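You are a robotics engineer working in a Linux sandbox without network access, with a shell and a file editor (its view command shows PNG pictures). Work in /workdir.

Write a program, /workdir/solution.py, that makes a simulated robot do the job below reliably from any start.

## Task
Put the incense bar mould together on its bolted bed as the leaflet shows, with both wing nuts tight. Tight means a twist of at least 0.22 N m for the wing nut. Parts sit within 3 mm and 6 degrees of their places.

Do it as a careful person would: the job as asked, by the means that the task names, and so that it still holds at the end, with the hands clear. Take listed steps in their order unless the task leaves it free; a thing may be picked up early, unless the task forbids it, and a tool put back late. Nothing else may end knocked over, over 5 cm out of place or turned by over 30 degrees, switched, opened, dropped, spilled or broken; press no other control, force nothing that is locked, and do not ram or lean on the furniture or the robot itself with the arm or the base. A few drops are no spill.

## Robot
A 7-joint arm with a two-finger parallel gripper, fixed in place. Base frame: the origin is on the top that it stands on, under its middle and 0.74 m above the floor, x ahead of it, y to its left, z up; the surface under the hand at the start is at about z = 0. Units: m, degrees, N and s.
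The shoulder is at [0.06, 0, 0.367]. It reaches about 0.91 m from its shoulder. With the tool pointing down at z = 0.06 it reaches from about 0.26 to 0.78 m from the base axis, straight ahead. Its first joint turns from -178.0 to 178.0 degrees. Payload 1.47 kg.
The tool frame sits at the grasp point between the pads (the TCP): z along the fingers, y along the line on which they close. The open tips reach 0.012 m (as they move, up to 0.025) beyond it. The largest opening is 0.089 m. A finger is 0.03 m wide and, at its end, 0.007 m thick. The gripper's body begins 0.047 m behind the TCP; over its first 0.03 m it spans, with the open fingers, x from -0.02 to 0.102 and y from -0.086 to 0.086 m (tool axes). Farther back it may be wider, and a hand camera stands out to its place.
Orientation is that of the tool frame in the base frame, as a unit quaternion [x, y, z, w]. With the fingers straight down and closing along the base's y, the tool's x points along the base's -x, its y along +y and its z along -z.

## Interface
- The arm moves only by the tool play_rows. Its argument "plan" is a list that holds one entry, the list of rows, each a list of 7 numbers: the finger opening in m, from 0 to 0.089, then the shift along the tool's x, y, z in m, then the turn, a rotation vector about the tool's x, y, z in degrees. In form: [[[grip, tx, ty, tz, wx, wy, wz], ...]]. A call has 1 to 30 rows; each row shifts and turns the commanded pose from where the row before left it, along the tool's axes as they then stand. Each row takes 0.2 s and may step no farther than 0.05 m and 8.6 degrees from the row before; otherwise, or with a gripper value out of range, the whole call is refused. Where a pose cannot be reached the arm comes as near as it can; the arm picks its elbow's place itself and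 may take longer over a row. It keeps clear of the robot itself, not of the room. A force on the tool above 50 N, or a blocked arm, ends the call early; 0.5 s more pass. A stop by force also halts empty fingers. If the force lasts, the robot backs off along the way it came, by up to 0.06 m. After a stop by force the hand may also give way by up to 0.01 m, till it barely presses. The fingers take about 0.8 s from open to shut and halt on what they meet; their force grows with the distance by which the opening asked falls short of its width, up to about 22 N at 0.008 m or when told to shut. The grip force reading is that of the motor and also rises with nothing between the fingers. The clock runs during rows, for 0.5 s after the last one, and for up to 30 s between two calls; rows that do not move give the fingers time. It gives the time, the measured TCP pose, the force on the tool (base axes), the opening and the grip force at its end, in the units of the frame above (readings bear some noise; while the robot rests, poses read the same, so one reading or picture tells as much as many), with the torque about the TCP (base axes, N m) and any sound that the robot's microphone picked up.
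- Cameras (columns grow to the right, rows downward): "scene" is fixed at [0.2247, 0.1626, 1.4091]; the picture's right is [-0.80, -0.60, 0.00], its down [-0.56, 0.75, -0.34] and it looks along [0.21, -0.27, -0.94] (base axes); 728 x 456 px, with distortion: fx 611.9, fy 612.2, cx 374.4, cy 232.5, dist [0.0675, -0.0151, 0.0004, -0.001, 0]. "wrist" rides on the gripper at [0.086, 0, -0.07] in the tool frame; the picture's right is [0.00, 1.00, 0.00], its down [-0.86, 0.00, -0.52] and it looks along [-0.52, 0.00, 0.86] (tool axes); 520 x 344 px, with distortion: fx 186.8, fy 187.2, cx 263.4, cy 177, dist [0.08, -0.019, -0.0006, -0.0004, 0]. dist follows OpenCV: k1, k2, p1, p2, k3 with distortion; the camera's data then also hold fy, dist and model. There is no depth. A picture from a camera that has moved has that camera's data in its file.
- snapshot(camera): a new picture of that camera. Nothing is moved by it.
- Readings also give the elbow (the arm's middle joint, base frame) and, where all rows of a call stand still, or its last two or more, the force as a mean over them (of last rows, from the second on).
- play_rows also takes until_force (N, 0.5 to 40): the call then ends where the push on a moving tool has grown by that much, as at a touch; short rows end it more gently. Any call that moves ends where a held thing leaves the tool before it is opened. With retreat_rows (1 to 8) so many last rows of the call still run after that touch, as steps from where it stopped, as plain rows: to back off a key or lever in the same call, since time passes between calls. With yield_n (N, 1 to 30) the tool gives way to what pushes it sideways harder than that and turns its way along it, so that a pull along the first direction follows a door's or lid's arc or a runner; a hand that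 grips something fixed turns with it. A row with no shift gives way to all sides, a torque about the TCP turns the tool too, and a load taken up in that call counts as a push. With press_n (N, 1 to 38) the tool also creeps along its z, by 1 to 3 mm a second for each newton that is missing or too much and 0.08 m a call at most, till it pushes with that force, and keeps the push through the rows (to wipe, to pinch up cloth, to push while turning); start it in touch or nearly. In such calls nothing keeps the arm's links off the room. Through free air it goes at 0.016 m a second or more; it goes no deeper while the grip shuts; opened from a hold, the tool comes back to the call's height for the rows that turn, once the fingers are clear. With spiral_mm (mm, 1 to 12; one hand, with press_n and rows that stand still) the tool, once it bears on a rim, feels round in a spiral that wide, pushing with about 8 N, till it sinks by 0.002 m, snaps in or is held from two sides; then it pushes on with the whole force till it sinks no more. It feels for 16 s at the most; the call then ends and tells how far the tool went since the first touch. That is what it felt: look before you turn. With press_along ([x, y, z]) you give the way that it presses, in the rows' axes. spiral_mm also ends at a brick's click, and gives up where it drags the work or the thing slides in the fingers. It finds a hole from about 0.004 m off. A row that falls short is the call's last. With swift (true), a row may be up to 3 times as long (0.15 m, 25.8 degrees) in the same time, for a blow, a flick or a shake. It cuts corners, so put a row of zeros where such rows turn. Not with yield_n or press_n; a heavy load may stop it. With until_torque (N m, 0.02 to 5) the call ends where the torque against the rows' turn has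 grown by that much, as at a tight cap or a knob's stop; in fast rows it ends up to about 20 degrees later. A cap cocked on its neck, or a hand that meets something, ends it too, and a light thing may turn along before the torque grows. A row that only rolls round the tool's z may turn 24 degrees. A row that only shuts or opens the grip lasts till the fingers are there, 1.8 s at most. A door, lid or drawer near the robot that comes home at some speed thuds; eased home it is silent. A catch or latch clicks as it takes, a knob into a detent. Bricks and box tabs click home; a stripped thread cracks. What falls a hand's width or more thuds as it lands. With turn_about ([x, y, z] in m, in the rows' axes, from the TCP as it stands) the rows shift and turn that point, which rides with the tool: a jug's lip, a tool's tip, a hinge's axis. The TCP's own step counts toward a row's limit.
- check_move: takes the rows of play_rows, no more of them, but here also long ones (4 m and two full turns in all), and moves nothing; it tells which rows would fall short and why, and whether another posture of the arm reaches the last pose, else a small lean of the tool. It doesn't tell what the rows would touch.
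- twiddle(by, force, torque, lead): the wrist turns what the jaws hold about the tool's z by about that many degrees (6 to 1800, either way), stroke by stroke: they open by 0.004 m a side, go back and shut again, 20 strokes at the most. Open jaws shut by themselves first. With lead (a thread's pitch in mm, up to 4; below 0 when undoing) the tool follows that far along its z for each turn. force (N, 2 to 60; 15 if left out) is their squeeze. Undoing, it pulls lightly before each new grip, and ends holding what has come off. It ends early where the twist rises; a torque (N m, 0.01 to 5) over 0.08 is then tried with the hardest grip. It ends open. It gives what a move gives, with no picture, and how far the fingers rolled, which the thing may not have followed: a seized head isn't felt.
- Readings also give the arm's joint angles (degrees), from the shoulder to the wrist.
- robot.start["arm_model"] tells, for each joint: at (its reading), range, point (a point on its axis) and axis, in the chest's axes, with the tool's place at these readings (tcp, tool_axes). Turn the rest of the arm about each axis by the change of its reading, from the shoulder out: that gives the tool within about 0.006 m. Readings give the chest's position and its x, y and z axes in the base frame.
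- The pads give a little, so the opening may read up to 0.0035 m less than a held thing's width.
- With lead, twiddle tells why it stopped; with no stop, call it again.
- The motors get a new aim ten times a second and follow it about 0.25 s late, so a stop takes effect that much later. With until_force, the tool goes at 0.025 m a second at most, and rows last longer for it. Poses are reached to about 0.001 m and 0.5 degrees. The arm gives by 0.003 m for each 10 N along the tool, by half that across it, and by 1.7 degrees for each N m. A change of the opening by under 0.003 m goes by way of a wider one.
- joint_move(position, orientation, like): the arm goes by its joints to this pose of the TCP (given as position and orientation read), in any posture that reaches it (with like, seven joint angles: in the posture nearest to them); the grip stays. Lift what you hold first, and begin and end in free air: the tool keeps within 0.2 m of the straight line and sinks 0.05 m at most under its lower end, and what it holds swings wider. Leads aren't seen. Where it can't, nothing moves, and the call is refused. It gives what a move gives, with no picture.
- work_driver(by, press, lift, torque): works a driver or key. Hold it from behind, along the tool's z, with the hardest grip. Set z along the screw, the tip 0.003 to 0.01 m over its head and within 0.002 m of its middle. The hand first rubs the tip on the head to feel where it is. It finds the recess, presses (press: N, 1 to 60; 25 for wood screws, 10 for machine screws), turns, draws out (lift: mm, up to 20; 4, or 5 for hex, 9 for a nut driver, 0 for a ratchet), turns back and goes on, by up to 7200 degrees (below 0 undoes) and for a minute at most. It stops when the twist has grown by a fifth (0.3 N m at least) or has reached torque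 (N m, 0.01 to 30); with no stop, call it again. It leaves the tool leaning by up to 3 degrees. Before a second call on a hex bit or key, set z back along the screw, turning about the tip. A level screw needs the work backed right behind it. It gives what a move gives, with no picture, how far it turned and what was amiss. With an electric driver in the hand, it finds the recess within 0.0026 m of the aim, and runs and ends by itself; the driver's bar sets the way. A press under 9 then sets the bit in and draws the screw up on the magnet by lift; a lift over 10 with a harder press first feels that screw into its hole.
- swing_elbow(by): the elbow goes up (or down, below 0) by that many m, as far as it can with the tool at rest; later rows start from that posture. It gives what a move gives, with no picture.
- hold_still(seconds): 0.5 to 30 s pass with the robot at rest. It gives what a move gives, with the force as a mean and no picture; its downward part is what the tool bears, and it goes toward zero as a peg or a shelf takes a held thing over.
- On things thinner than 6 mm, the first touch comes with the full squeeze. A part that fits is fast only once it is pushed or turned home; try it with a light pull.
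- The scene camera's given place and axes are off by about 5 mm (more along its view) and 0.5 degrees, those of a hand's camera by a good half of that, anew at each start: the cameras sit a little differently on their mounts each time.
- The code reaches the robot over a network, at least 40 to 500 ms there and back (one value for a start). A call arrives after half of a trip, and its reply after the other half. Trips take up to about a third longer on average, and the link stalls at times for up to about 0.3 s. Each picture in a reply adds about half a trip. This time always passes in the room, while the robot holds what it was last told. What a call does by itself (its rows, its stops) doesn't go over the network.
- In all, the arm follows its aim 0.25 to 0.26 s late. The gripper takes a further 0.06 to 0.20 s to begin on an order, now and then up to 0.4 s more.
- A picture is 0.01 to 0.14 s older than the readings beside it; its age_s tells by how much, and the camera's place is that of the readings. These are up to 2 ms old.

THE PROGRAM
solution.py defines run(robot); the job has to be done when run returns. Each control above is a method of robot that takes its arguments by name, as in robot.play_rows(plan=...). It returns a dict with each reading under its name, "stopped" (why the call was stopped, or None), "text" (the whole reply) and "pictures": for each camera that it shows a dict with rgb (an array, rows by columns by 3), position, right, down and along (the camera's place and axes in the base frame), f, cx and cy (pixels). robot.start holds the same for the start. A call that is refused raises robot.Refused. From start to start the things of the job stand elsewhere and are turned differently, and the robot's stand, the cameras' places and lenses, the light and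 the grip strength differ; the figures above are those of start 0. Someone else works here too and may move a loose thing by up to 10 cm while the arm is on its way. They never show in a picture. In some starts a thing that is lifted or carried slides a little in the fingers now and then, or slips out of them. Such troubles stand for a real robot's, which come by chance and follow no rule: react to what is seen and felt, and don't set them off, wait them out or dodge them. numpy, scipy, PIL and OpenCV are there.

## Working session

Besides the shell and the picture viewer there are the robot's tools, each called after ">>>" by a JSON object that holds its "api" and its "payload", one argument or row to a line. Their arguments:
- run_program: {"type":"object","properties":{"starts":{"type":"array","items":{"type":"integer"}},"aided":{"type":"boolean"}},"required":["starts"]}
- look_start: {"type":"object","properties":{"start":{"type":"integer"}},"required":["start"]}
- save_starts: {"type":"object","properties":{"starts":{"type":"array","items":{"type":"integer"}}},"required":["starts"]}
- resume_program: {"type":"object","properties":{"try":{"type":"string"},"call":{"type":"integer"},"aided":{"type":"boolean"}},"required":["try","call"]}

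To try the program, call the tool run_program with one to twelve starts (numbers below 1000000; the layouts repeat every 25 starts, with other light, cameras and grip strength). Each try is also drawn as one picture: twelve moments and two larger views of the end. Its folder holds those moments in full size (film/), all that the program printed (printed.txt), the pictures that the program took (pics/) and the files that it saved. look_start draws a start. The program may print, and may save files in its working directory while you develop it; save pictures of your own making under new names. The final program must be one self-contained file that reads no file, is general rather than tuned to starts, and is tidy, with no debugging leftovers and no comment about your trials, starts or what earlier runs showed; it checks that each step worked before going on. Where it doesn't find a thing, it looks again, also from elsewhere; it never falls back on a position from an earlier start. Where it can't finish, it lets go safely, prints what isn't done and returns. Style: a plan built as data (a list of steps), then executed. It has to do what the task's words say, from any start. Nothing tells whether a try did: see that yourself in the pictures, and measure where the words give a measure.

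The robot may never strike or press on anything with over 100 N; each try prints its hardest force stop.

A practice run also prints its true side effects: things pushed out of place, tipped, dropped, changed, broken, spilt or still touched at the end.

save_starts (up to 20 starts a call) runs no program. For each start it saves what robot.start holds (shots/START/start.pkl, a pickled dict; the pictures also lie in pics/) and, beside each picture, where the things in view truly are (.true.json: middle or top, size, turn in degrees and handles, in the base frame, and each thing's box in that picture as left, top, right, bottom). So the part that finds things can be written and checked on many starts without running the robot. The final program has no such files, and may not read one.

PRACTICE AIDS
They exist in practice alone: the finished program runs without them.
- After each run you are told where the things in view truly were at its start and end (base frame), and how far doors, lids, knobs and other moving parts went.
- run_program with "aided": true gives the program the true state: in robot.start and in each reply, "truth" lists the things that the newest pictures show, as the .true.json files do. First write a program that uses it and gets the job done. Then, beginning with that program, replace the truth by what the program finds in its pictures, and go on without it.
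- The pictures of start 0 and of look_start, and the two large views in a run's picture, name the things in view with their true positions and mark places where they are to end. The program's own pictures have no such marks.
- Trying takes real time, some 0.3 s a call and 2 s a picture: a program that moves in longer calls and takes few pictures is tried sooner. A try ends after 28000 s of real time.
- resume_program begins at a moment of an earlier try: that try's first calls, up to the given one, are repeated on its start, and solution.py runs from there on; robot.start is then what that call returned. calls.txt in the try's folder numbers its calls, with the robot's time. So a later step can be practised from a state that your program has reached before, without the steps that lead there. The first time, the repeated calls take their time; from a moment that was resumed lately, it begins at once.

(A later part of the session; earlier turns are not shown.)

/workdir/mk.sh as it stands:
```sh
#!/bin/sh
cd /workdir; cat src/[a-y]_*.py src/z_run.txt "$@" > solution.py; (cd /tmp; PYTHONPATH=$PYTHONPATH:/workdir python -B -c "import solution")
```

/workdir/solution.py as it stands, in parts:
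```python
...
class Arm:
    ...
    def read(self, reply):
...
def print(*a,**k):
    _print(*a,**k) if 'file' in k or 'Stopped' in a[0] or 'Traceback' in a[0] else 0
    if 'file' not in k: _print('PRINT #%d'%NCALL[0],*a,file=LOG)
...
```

>>> {"api": "run_program", "payload": {
  "starts": [145,147,149,150,152,153,154,163],
  "aided": true
}}

```text
start 145: the program ran to its end; ended at 1346 s after 714 calls; force stops 0; side effects: none; picture: runs/036_start145/film.png
truly, at the start (base frame, m): mould liner middle [0.392, -0.226, 0.017], turned -137.0 degrees; end comb middle [0.262, -0.062, 0.015], turned -138.0 degrees; end comb middle [0.195, 0.032, 0.015], turned -157.0 degrees; mould wall middle [0.581, 0.251, 0.023], turned -131.0 degrees; mould wall middle [0.604, 0.231, 0.023], turned -131.0 degrees; mould wall middle [0.628, 0.211, 0.023], turned -131.0 degrees; mould wall middle [0.651, 0.19, 0.023], turned -131.0 degrees; rammer middle [0.68, 0.166, 0.032], turned -131.0 degrees; rammer middle [0.426, 0.268, 0.024], turned -119.0 degrees; rammer middle [0.508, -0.04, 0.024], turned 69.0 degrees; press bar middle [0.198, -0.209, 0.006], turned -160.0 degrees; wing nut middle [0.287, 0.137, 0.011], turned -173.0 degrees; wing nut middle [0.243, -0.121, 0.011], turned -95.0 degrees; mould leaflet middle [0.65, -0.176, 0.133], turned -135.0 degrees; parts rack middle [0.66, 0.183, 0.009], turned -131.0 degrees
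truly, at the end (base frame, m): mould liner middle [0.428, 0.046, 0.015], turned -135.0 degrees; end comb middle [0.495, 0.113, 0.033], turned 45.0 degrees; end comb middle [0.36, -0.022, 0.033], turned -135.0 degrees; mould wall middle [0.408, 0.064, 0.033], turned -135.0 degrees; mould wall middle [0.446, 0.027, 0.033], turned -135.0 degrees; mould wall middle [0.421, 0.052, 0.033], turned 45.0 degrees; mould wall middle [0.434, 0.039, 0.033], turned -135.0 degrees; rammer middle [0.415, 0.058, 0.042], turned -135.0 degrees; rammer middle [0.44, 0.033, 0.042], turned -135.0 degrees; rammer middle [0.428, 0.046, 0.042], turned -135.0 degrees; press bar middle [0.428, 0.045, 0.082], turned -135.0 degrees; wing nut middle [0.388, 0.085, 0.099], turned -106.0 degrees; wing nut middle [0.467, 0.006, 0.099], turned 59.0 degrees; mould leaflet middle [0.65, -0.176, 0.133], turned -135.0 degrees; liner rest middle [0.392, -0.226, 0.007], turned -137.0 degrees; parts rack middle [0.66, 0.183, 0.009], turned -131.0 degrees
truly, parts that move: brown mailer right inner wall turns from 90 (shut) to 0 (open) degrees: -0 at the start, -0 to -0 on the way, -0 at the end; brown mailer right wall top turns from 90 (shut) to 0 (open) degrees: -0 at the start, -0 to -0 on the way, -0 at the end

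start 147: the program ran to its end; ended at 1673 s after 777 calls; force stops 0; side effects: none; picture: runs/036_start147/film.png
truly, at the start (base frame, m): mould liner middle [0.382, -0.219, 0.017], turned -135.0 degrees; end comb middle [0.24, -0.032, 0.015], turned 22.0 degrees; end comb middle [0.186, -0.075, 0.015], turned -145.0 degrees; mould wall middle [0.526, 0.329, 0.023], turned -139.0 degrees; mould wall middle [0.546, 0.306, 0.023], turned -139.0 degrees; mould wall middle [0.566, 0.283, 0.023], turned -139.0 degrees; mould wall middle [0.587, 0.259, 0.023], turned -139.0 degrees; rammer middle [0.59, 0.008, 0.024], turned 50.0 degrees; rammer middle [0.638, 0.2, 0.032], turned -139.0 degrees; rammer middle [0.664, 0.17, 0.032], turned -139.0 degrees; press bar middle [0.204, -0.17, 0.006], turned -133.0 degrees; wing nut middle [0.495, -0.111, 0.011], turned -104.0 degrees; wing nut middle [0.226, -0.273, 0.011], turned 24.0 degrees; parts rack middle [0.595, 0.25, 0.009], turned -139.0 degrees
truly, at the end (base frame, m): mould liner middle [0.428, 0.046, 0.015], turned -135.0 degrees; end comb middle [0.494, 0.113, 0.033], turned 45.0 degrees; end comb middle [0.36, -0.021, 0.033], turned -135.0 degrees; mould wall middle [0.446, 0.027, 0.033], turned -135.0 degrees; mould wall middle [0.408, 0.064, 0.033], turned -135.0 degrees; mould wall middle [0.421, 0.052, 0.033], turned -135.0 degrees; mould wall middle [0.433, 0.039, 0.033], turned -135.0 degrees; rammer middle [0.414, 0.058, 0.042], turned 45.0 degrees; rammer middle [0.44, 0.033, 0.042], turned -135.0 degrees; rammer middle [0.428, 0.046, 0.042], turned -135.0 degrees; press bar middle [0.427, 0.047, 0.082], turned -135.0 degrees; wing nut middle [0.467, 0.006, 0.099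], turned -123.0 degrees; wing nut middle [0.388, 0.085, 0.099], turned -110.0 degrees; mould leaflet middle [0.65, -0.176, 0.133], turned -135.0 degrees; liner rest middle [0.382, -0.219, 0.007], turned -135.0 degrees; parts rack middle [0.594, 0.251, 0.009], turned -139.0 degrees
truly, parts that move: brown mailer right inner wall turns from 90 (shut) to 0 (open) degrees: -0 at the start, -0 to -0 on the way, -0 at the end; brown mailer right wall top turns from 90 (shut) to 0 (open) degrees: -0 at the start, -0 to -0 on the way, -0 at the end

start 149: the program ran to its end; ended at 1665 s after 747 calls; force stops 0; side effects: none; picture: runs/036_start149/film.png
truly, at the start (base frame, m): mould liner middle [0.435, 0.169, 0.017], turned -87.0 degrees; end comb middle [0.419, 0.369, 0.015], turned -143.0 degrees; end comb middle [0.282, 0.142, 0.015], turned -153.0 degrees; mould wall middle [0.198, 0.641, 0.023], turned -93.0 degrees; mould wall middle [0.229, 0.64, 0.023], turned -93.0 degrees; mould wall middle [0.26, 0.638, 0.023], turned -93.0 degrees; mould wall middle [0.291, 0.637, 0.023], turned -93.0 degrees; rammer middle [0.329, 0.635, 0.032], turned -93.0 degrees; rammer middle [0.369, 0.633, 0.032], turned -93.0 degrees; rammer middle [0.409, 0.631, 0.032], turned -93.0 degrees; press bar middle [0.272, 0.031, 0.006], turned -98.0 degrees; wing nut middle [0.36, 0.232, 0.011], turned -83.0 degrees; wing nut middle [0.297, 0.214, 0.011], turned -150.0 degrees; parts rack middle [0.303, 0.636, 0.009], turned -93.0 degrees
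truly, at the end (base frame, m): mould liner middle [0.27, 0.385, 0.015], turned 90.0 degrees; end comb middle [0.269, 0.29, 0.033], turned -90.0 degrees; end comb middle [0.269, 0.48, 0.033], turned 90.0 degrees; mould wall middle [0.278, 0.384, 0.033], turned -90.0 degrees; mould wall middle [0.296, 0.384, 0.033], turned -90.0 degrees; mould wall middle [0.26, 0.386, 0.033], turned -90.0 degrees; mould wall middle [0.243, 0.384, 0.033], turned -90.0 degrees; rammer middle [0.288, 0.385, 0.042], turned -90.0 degrees; rammer middle [0.269, 0.386, 0.042], turned -90.0 degrees; rammer middle [0.252, 0.384, 0.042], turned -90.0 degrees; press bar middle [0.27, 0.386, 0.082], turned -90.0 degrees; wing nut middle [0.326, 0.385, 0.099], turned -91.0 degrees; wing nut middle [0.214, 0.385, 0.099], turned 124.0 degrees; mould leaflet middle [0.584, 0.385, 0.133], turned -90.0 degrees; liner rest middle [0.435, 0.169, 0.007], turned -87.0 degrees; parts rack middle [0.302, 0.636, 0.009], turned -93.0 degrees
truly, parts that move: brown mailer right inner wall turns from 90 (shut) to 0 (open) degrees: -0 at the start, -0 to -0 on the way, -0 at the end; brown mailer right wall top turns from 90 (shut) to 0 (open) degrees: -0 at the start, -0 to -0 on the way, -0 at the end

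start 150: the program ran to its end; ended at 1856 s after 878 calls; force stops 0; side effects: none; picture: runs/036_start150/film.png
truly, at the start (base frame, m): mould liner middle [0.211, -0.368, 0.017], turned 179.0 degrees; end comb middle [0.523, -0.052, 0.015], turned -18.0 degrees; end comb middle [0.2, -0.227, 0.015], turned 171.0 degrees; mould wall middle [0.693, -0.107, 0.023], turned -174.0 degrees; mould wall middle [0.696, -0.138, 0.023], turned -174.0 degrees; mould wall middle [0.7, -0.168, 0.023], turned -174.0 degrees; mould wall middle [0.703, -0.199, 0.023], turned -174.0 degrees; rammer middle [0.525, -0.338, 0.024], turned 169.0 degrees; rammer middle [0.712, -0.277, 0.032], turned -174.0 degrees; rammer middle [0.716, -0.316, 0.032], turned -174.0 degrees; press bar middle [0.126, -0.175, 0.006], turned 172.0 degrees; wing nut middle [0.395, -0.353, 0.011], turned -54.0 degrees; wing nut middle [0.29, -0.306, 0.011], turned -8.0 degrees; mould leaflet middle [0.435, -0.534, 0.133], turned 180.0 degrees; square incense bar middle [-0.06, -0.404, 0.008], turned -90.0 degrees; square incense bar middle [-0.06, -0.357, 0.008], turned -90.0 degrees
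truly, at the end (base frame, m): mould liner middle [0.435, -0.22, 0.015], turned 180.0 degrees; end comb middle [0.34, -0.22, 0.033], turned -180.0 degrees; end comb middle [0.53, -0.219, 0.033], turned 0.0 degrees; mould wall middle [0.434, -0.229, 0.033], turned -180.0 degrees; mould wall middle [0.434, -0.193, 0.033], turned -180.0 degrees; mould wall middle [0.435, -0.211, 0.033], turned -180.0 degrees; mould wall middle [0.435, -0.246, 0.033], turned -180.0 degrees; rammer middle [0.434, -0.238, 0.042], turned -180.0 degrees; rammer middle [0.434, -0.202, 0.042], turned -180.0 degrees; rammer middle [0.434, -0.22, 0.042], turned -180.0 degrees; press bar middle [0.434, -0.221, 0.082], turned -180.0 degrees; wing nut middle [0.435, -0.164, 0.099], turned 19.0 degrees; wing nut middle [0.435, -0.276, 0.099], turned -160.0 degrees; mould leaflet middle [0.435, -0.534, 0.133], turned 180.0 degrees; liner rest middle [0.211, -0.368, 0.007], turned 179.0 degrees; parts rack middle [0.705, -0.211, 0.009], turned -174.0 degrees
truly, parts that move: brown mailer right inner wall turns from 90 (shut) to 0 (open) degrees: -0 at the start, -0 to -0 on the way, -0 at the end; brown mailer right wall top turns from 90 (shut) to 0 (open) degrees: -0 at the start, -0 to -0 on the way, -0 at the end

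start 152: the program ran to its end; ended at 1570 s after 859 calls; force stops 0; side effects: none; picture: runs/036_start152/film.png
truly, at the start (base frame, m): mould liner middle [0.292, -0.383, 0.017], turned -178.0 degrees; end comb middle [0.504, -0.043, 0.015], turned 74.0 degrees; end comb middle [0.406, -0.02, 0.015], turned -123.0 degrees; mould wall middle [0.694, -0.155, 0.023], turned 175.0 degrees; mould wall middle [0.692, -0.186, 0.023], turned 175.0 degrees; mould wall middle [0.689, -0.217, 0.023], turned 175.0 degrees; mould wall middle [0.687, -0.248, 0.023], turned 175.0 degrees; rammer middle [0.684, -0.286, 0.032], turned 175.0 degrees; rammer middle [0.68, -0.326, 0.032], turned 175.0 degrees; rammer middle [0.677, -0.366, 0.032], turned 175.0 degrees; press bar middle [0.182, -0.381, 0.006], turned -2.0 degrees; wing nut middle [0.416, -0.102, 0.011], turned -149.0 degrees; parts rack middle [0.686, -0.26, 0.009], turned 175.0 degrees; liner rest middle [0.292, -0.383, 0.007], turned -178.0 degrees
truly, at the end (base frame, m): mould liner middle [0.435, -0.22, 0.015], turned 180.0 degrees; end comb middle [0.53, -0.22, 0.033], turned 0.0 degrees; end comb middle [0.34, -0.22, 0.033], turned 180.0 degrees; mould wall middle [0.435, -0.229, 0.033], turned -180.0 degrees; mould wall middle [0.436, -0.193, 0.033], turned -180.0 degrees; mould wall middle [0.434, -0.211, 0.033], turned -180.0 degrees; mould wall middle [0.435, -0.246, 0.033], turned -180.0 degrees; rammer middle [0.436, -0.238, 0.042], turned -180.0 degrees; rammer middle [0.434, -0.202, 0.042], turned -180.0 degrees; rammer middle [0.435, -0.22, 0.042], turned -180.0 degrees; press bar middle [0.435, -0.219, 0.082], turned 0.0 degrees; wing nut middle [0.435, -0.276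, 0.099], turned -157.0 degrees; wing nut middle [0.435, -0.164, 0.099], turned 36.0 degrees; mould leaflet middle [0.435, -0.534, 0.133], turned 180.0 degrees; liner rest middle [0.292, -0.383, 0.007], turned -178.0 degrees; parts rack middle [0.686, -0.26, 0.009], turned 175.0 degrees
truly, parts that move: brown mailer right inner wall turns from 90 (shut) to 0 (open) degrees: -0 at the start, -0 to -0 on the way, -0 at the end; brown mailer right wall top turns from 90 (shut) to 0 (open) degrees: -0 at the start, -0 to -0 on the way, -0 at the end

start 153: the program ran to its end; ended at 1975 s after 847 calls; force stops 0; side effects: none; picture: runs/036_start153/film.png
truly, at the start (base frame, m): mould liner middle [0.214, -0.429, 0.017], turned -179.0 degrees; end comb middle [0.505, -0.418, 0.015], turned 66.0 degrees; end comb middle [0.457, -0.139, 0.015], turned 179.0 degrees; mould wall middle [0.677, -0.231, 0.023], turned -177.0 degrees; mould wall middle [0.678, -0.262, 0.023], turned -177.0 degrees; mould wall middle [0.68, -0.292, 0.023], turned -177.0 degrees; mould wall middle [0.681, -0.323, 0.023], turned -177.0 degrees; rammer middle [0.594, -0.102, 0.024], turned 144.0 degrees; rammer middle [0.685, -0.401, 0.032], turned -177.0 degrees; rammer middle [0.688, -0.441, 0.032], turned -177.0 degrees; press bar middle [0.116, -0.204, 0.006], turned -151.0 degrees; wing nut middle [0.371, -0.118, 0.011], turned -159.0 degrees; wing nut middle [0.205, -0.366, 0.011], turned 19.0 degrees; mould leaflet middle [0.419, -0.577, 0.133], turned 179.0 degrees; square incense bar middle [-0.06, -0.407, 0.008], turned -90.0 degrees; square incense bar middle [-0.06, -0.454, 0.008], turned -90.0 degrees
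truly, at the end (base frame, m): mould liner middle [0.435, -0.27, 0.015], turned 0.0 degrees; end comb middle [0.34, -0.27, 0.033], turned 180.0 degrees; end comb middle [0.53, -0.27, 0.033], turned 0.0 degrees; mould wall middle [0.434, -0.279, 0.033], turned 180.0 degrees; mould wall middle [0.434, -0.261, 0.033], turned 180.0 degrees; mould wall middle [0.434, -0.296, 0.033], turned 180.0 degrees; mould wall middle [0.434, -0.244, 0.033], turned 0.0 degrees; rammer middle [0.435, -0.288, 0.042], turned 180.0 degrees; rammer middle [0.435, -0.252, 0.042], turned 180.0 degrees; rammer middle [0.436, -0.271, 0.042], turned 0.0 degrees; press bar middle [0.436, -0.27, 0.082], turned -180.0 degrees; wing nut middle [0.435, -0.326, 0.099], turned 19.0 degrees; wing nut middle [0.435, -0.214, 0.099], turned -156.0 degrees; mould leaflet middle [0.419, -0.577, 0.133], turned 179.0 degrees; liner rest middle [0.214, -0.429, 0.007], turned -179.0 degrees; parts rack middle [0.682, -0.334, 0.009], turned -177.0 degrees
truly, parts that move: brown mailer right inner wall turns from 90 (shut) to 0 (open) degrees: -0 at the start, -0 to -0 on the way, -0 at the end; brown mailer right wall top turns from 90 (shut) to 0 (open) degrees: -0 at the start, -0 to -0 on the way, -0 at the end

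start 154: the program ran to its end; ended at 1668 s after 893 calls; force stops 0; side effects: none; picture: runs/036_start154/film.png
truly, at the start (base frame, m): mould liner middle [0.223, -0.394, 0.017], turned -168.0 degrees; end comb middle [0.478, -0.403, 0.015], turned -11.0 degrees; end comb middle [0.551, -0.126, 0.015], turned -15.0 degrees; mould wall middle [0.715, -0.133, 0.023], turned -173.0 degrees; mould wall middle [0.719, -0.164, 0.023], turned -173.0 degrees; mould wall middle [0.723, -0.195, 0.023], turned -173.0 degrees; mould wall middle [0.727, -0.225, 0.023], turned -173.0 degrees; rammer middle [0.732, -0.263, 0.032], turned -173.0 degrees; rammer middle [0.737, -0.303, 0.032], turned -173.0 degrees; rammer middle [0.743, -0.342, 0.032], turned -173.0 degrees; press bar middle [0.212, -0.156, 0.006], turned -175.0 degrees; wing nut middle [0.457, -0.148, 0.011], turned -19.0 degrees; wing nut middle [0.433, -0.064, 0.011], turned 99.0 degrees; mould leaflet middle [0.485, -0.584, 0.133], turned 180.0 degrees; long divider middle [-0.01, -0.298, 0.023], turned -180.0 degrees; notched divider middle [-0.01, -0.266, 0.023], turned 180.0 degrees
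truly, at the end (base frame, m): mould liner middle [0.485, -0.27, 0.015], turned 0.0 degrees; end comb middle [0.58, -0.269, 0.033], turned 0.0 degrees; end comb middle [0.39, -0.269, 0.033], turned -180.0 degrees; mould wall middle [0.485, -0.26, 0.033], turned 180.0 degrees; mould wall middle [0.484, -0.296, 0.033], turned -180.0 degrees; mould wall middle [0.484, -0.243, 0.033], turned -180.0 degrees; mould wall middle [0.484, -0.278, 0.033], turned 0.0 degrees; rammer middle [0.484, -0.288, 0.042], turned 180.0 degrees; rammer middle [0.485, -0.252, 0.042], turned -180.0 degrees; rammer middle [0.485, -0.269, 0.042], turned 0.0 degrees; press bar middle [0.486, -0.27, 0.082], turned 180.0 degrees; wing nut middle [0.485, -0.326, 0.099], turned 19.0 degrees; wing nut middle [0.485, -0.214, 0.099], turned -148.0 degrees; mould leaflet middle [0.485, -0.584, 0.133], turned 180.0 degrees; parts rack middle [0.728, -0.237, 0.009], turned -172.0 degrees; liner rest middle [0.223, -0.394, 0.007], turned -168.0 degrees
truly, parts that move: brown mailer right inner wall turns from 90 (shut) to 0 (open) degrees: -0 at the start, -0 to -0 on the way, -0 at the end; brown mailer right wall top turns from 90 (shut) to 0 (open) degrees: -0 at the start, -0 to -0 on the way, -0 at the end

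start 163: the program ran to its end; ended at 1594 s after 766 calls; force stops 0; side effects: none; picture: runs/036_start163/film.png
truly, at the start (base frame, m): mould liner middle [0.147, -0.414, 0.017], turned 179.0 degrees; end comb middle [0.201, -0.127, 0.015], turned 27.0 degrees; end comb middle [0.37, -0.12, 0.015], turned -56.0 degrees; mould wall middle [0.606, -0.11, 0.023], turned 169.0 degrees; mould wall middle [0.6, -0.14, 0.023], turned 169.0 degrees; mould wall middle [0.594, -0.171, 0.023], turned 169.0 degrees; mould wall middle [0.588, -0.201, 0.023], turned 169.0 degrees; rammer middle [0.452, -0.121, 0.024], turned 106.0 degrees; rammer middle [0.66, -0.464, 0.024], turned -157.0 degrees; rammer middle [0.355, -0.384, 0.024], turned 173.0 degrees; press bar middle [0.089, -0.178, 0.006], turned -167.0 degrees; wing nut middle [0.162, -0.326, 0.011], turned -82.0 degrees; wing nut middle [0.356, -0.443, 0.011], turned -131.0 degrees; mould leaflet middle [0.335, -0.584, 0.133], turned 180.0 degrees
truly, at the end (base frame, m): mould liner middle [0.335, -0.27, 0.015], turned 0.0 degrees; end comb middle [0.24, -0.27, 0.033], turned 180.0 degrees; end comb middle [0.43, -0.27, 0.033], turned 0.0 degrees; mould wall middle [0.334, -0.243, 0.033], turned 180.0 degrees; mould wall middle [0.335, -0.296, 0.033], turned -180.0 degrees; mould wall middle [0.334, -0.261, 0.033], turned -180.0 degrees; mould wall middle [0.334, -0.278, 0.033], turned -180.0 degrees; rammer middle [0.334, -0.286, 0.042], turned -180.0 degrees; rammer middle [0.334, -0.27, 0.042], turned -180.0 degrees; rammer middle [0.334, -0.253, 0.042], turned -180.0 degrees; press bar middle [0.336, -0.269, 0.082], turned 180.0 degrees; wing nut middle [0.335, -0.214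, 0.099], turned -161.0 degrees; wing nut middle [0.335, -0.326, 0.099], turned -1.0 degrees; mould leaflet middle [0.335, -0.584, 0.133], turned 180.0 degrees; liner rest middle [0.146, -0.414, 0.007], turned 179.0 degrees; parts rack middle [0.586, -0.213, 0.009], turned 169.0 degrees
truly, parts that move: brown mailer right inner wall turns from 90 (shut) to 0 (open) degrees: -0 at the start, -0 to -0 on the way, -0 at the end; brown mailer right wall top turns from 90 (shut) to 0 (open) degrees: -0 at the start, -0 to -0 on the way, -0 at the end
```

```bash
cd /workdir; cp -r src src_036; python dev/sm.py 036
```

```text
036_start145 done 13 t 1346 calls 714 maxJ3 53 J5 96 Fmax (8, 545) 
   DROP liner [t1] rel [t0] 
   DROP wall [t0] 
   DROP wall [t90] rel [t90] rel top [t0] 
   DROP rammer [t0] 
   DROP wing nut [t0] rel [t0]
036_start147 done 13 t 1672 calls 777 maxJ3 95 J5 168 Fmax (7, 716) 
   DROP liner [t171] 
   DROP end comb [t90] rel [t0] rel [t0] enterF#206 
   DROP wall [t1] 
   DROP wall [t91] rel top [t0] enterF#383 
   DROP rammer [t16] 
   DROP wing nut [t0] 
   DROP wing nut [t0]
036_start149 done 13 t 1665 calls 747 maxJ3 117 J5 174 Fmax (6, 611) 
   DROP end comb [t16] 
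   DROP wall [t0] 
   DROP wall [t15] 
   DROP rammer [t55] rel [t0] 
   DROP wing nut [t45 m0.78] rel [t0] 
   DROP wing nut [t0] rel [t0] 
   DROP wing nut [t90] rel [t90] rel [t0]
036_start150 done 13 t 1856 calls 878 maxJ3 118 J5 176 Fmax (8, 622) 
   DROP liner [t8] 
     #81 the end comb is not where it was. [t0] 
   DROP end comb [t0] 
   DROP wall [t90] rel [t90] rel top [t0] 
   DROP wall [t0] enterF#389 
   DROP rammer [t0] 
   DROP wing nut [t0] rel [t0] 
   DROP wing nut [t122 m0.77] rel [t90] rel [t90] rel [t0] 
   DROP wing nut [t0]
036_start152 done 13 t 1570 calls 859 maxJ3 120 J5 130 Fmax (8, 624) 
   DROP end comb [t80] rel [t0] 
     #125 the end comb is not where it was. [t0] 
   DROP wall [t0] 
   DROP wall [t19] enterF#324 enterF#333 
   DROP press bar [t6] enterF#489 
   DROP wing nut [t94] rel [t90] rel [t90] rel [t0] rel [t0] 
   DROP wing nut [t0] 
   DROP wing nut [t0] rel [t0]
036_start153 done 13 t 1975 calls 847 maxJ3 117 J5 158 Fmax (13, 762) 
     #42 the part has slipped in the fingers or out of them. [t0] 
   DROP wall [t0] 
   DROP wall [t12] 
   DROP rammer [t7] 
   DROP wing nut [t0] 
   DROP wing nut [t90] rel rel dra [t90] rel rel dra [t0] rel 
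     #541 the wing nut is not where it was. [t0] rel 
     #565 the part has slipped in the fingers or out of them. [t122 m0.67] rel rel dra [t90] rel [t90] rel 
     #627 the part has slipped in the fingers or out of them. [t90] rel [t0] 
   DROP wing nut [t122] rel rel dra [t90] rel [t90] rel [t90] rel 
     #762 the fingers missed the wing nut. [t0]
036_start154 done 13 t 1668 calls 893 maxJ3 63 J5 80 Fmax (14, 631) 
   DROP liner [t14] 
     #79 the end comb is not where it was. [t0] 
   DROP end comb [t0] enterF#166 enterF#174 
   DROP wall [t0] 
   DROP wall [t0] 
   DROP rammer [t17] enterF#480 
   DROP wing nut [t122] rel [t90] rel 
     #581 the fingers missed the wing nut. [t90] rel [t90] rel 
     #631 the fingers missed the wing nut. [t0] 
   DROP wing nut [t0] 
   DROP wing nut [t0] rel [t0]
036_start163 done 13 t 1594 calls 766 maxJ3 61 J5 169 Fmax (15, 485) 
   DROP end comb [t90] rel [t0] 
   DROP wall [t0] 
   DROP wall [t17] enterF#299 
   DROP wing nut [t90] rel [t90] rel 
     #485 the fingers missed the wing nut. [t90] rel [t90] rel 
     #530 the fingers missed the wing nut. [t90] rel [t0] 
   DROP wing nut [t90] rel [t0]
```

```bash
cd /workdir; ./mk.sh; python - <<'EOF'
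import ast,re,collections
s=open('solution.py').read(); t=ast.parse(s)
words=collections.Counter(re.findall(r'[A-Za-z_]\w*',s))
for n in ast.walk(t):
    if isinstance(n,(ast.FunctionDef,ast.ClassDef)) and words[n.name]<2: print('unused def',n.name)
    if isinstance(n,ast.Name) and isinstance(n.ctx,ast.Store) and words[n.id]<2: print('unused name',n.id,n.lineno)
    if isinstance(n,ast.alias) and words[(n.asname or n.name)]<2: print('unused import',n.name)
    if isinstance(n,ast.FunctionDef):
        loads={x.id for x in ast.walk(n) if isinstance(x,ast.Name) and isinstance(x.ctx,ast.Load)}
        for a in n.args.args:
            if a.arg not in loads and a.arg!='self': print('unused arg',n.name,a.arg)
        for x in ast.walk(n):
            if isinstance(x,ast.Name) and isinstance(x.ctx,ast.Store) and x.id not in loads and x.id!='_': print('unused local',n.name,x.id)
print(len(s.split('\n')),max(map(len,s.split('\n'))))
EOF
grep -n -i -E "open\(|pickle|truth|debug|trial|earlier|start [0-9]|print\(" solution.py; grep -n -B3 "^# -----" solution.py | grep -v "^--" | awk -F'[-:]' '{print}' | head -60; md5sum solution.py; ls runs | sed 's/.*start//' | sort -n | uniq | paste -sd' '
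```

```text
unused def __post_init__
1992 120
752:    for tolerance, keep, trials, rounds in ((7, 2000, 8, 3), (4.5, 500, 12, 5), (3, 120, 25, 8), (2, 40, 40, 8)):
761:            size = (len(best), trials, 6)
1965:            print(f"Setback: {setback}.")
1984:            print(f"Done: {step.title}.")
1987:        print(f"Stopped, since {impasse}. Not done: {'; '.join(step.title for step in PLAN[done:])}.")
1991:        print("The hand could not be drawn clear.")
26-    """A step cannot be done."""
27-
28-
29:# ---------------------------------------------------------------- poses
101-    return pose(xyz, yaw, -lean, 180.0)
102-
103-
104:# ---------------------------------------------------------------- drawings (mm)
304-                top([(-210, 140, 264), (-210, 0, 0), (210, 0, 0), (210, 140, 264)]), period=360)
305-
306-
307:# ---------------------------------------------------------------- pictures
406-    return np.clip(0.5 * (before - after) / np.minimum(before - 2 * at + after, -1e-9), -1, 1)
407-
408-
409:# ---------------------------------------------------------------- fitting shapes to pictures
588-    return fits
589-
590-
591:# ---------------------------------------------------------------- finding the bed
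668-    return placed(guess), np.percentile(abs(result.fun[:-10]), 75)
669-
670-
671:# ---------------------------------------------------------------- finding parts that lie anyhow
802-    depths = [depth_in(solids, apply(inv(place), points)) for place, solids, _ in things]
803-    depth = np.min([points[:, 2], *depths], axis=0)
804-    return max(np.mean(depth < -2.5 * MM) - 0.08, 0) + np.clip((depth.min() - 4 * MM) / 0.05, 0, 0.3)
805:# ---------------------------------------------------------------- the arm
971-        return view
972-
973-
974:# ---------------------------------------------------------------- the bench
1323-            self.recover(shape, place) if anyhow else self.gather(shape, [self.view_of(place[:3, 3])])
1324-        if not self.loose(shape):
1325-            raise Impasse(f"no {shape.name} is to be seen")
1326:# ---------------------------------------------------------------- ways to hold a part
1424-    return min(ways, key=lambda way: way[0])
1425-
1426-
1427:# ---------------------------------------------------------------- taking parts and putting them down
1655-        arm.move(backed(arm.hand, 0.04), step=0.01, until_force=15)
1656-
1657-
1658:# ---------------------------------------------------------------- fitting parts
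1923-        self.check_seat(part, seat)
1924-
1925-
1926:# ---------------------------------------------------------------- the job
7d3269270d0c81d81314ed1c66a73f2b  solution.py
0 1 2 3 4 5 6 7 8 9 10 11 12 13 14 15 16 17 18 19 20 21 22 23 24 25 26 27 28 29 30 32 34 36 37 38 39 40 42 43 44 45 46 47 48 49 101 108 110 113 120 122 130 131 132 134 136 137 139 140 141 142 143 144 145 146 147 148 149 150 152 153 154 163
```

```bash
cd /workdir; printf '\n\n' >> src/e_locate.py; printf '\n\n' >> src/g_bench.py; sed -i 's/keep, trials, rounds/keep, samples, rounds/; s/(len(best), trials, 6)/(len(best), samples, 6)/' src/e_locate.py; ./mk.sh; grep -c trial solution.py; tail -30 solution.py; cp solution.py /workdir/dev/final_037.py; md5sum solution.py
```

```text
0
                fitter.regroup()
            return action(*arguments)
        except (Setback, ValueError, cv2.error) as setback:
            print(f"Setback: {setback}.")
    raise Impasse("there were too many setbacks")


def withdraw(fitter):
    """Leaves the hand empty, open and clear of everything."""
    fitter.regroup()
    fitter.arm.grip = WIDEST / 2
    fitter.arm.lift(max(0.25 - fitter.arm.hand[2, 3], 0), rest=2)


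def run(robot):
    arm = Arm(robot)
    fitter = Fitter(arm, Bench(arm))
    done = 0
    try:
        persist(fitter, fitter.bench.take_stock)
        for step in PLAN:
            persist(fitter, fitter.complete, PLAN[:done + 1])
            print(f"Done: {step.title}.")
            done += 1
    except Impasse as impasse:
        print(f"Stopped, since {impasse}. Not done: {'; '.join(step.title for step in PLAN[done:])}.")
    try:
        persist(fitter, withdraw, fitter)
    except Impasse:
        print("The hand could not be drawn clear.")
6a6d1db870d40ceddbc5f1418918ec98  solution.py
```

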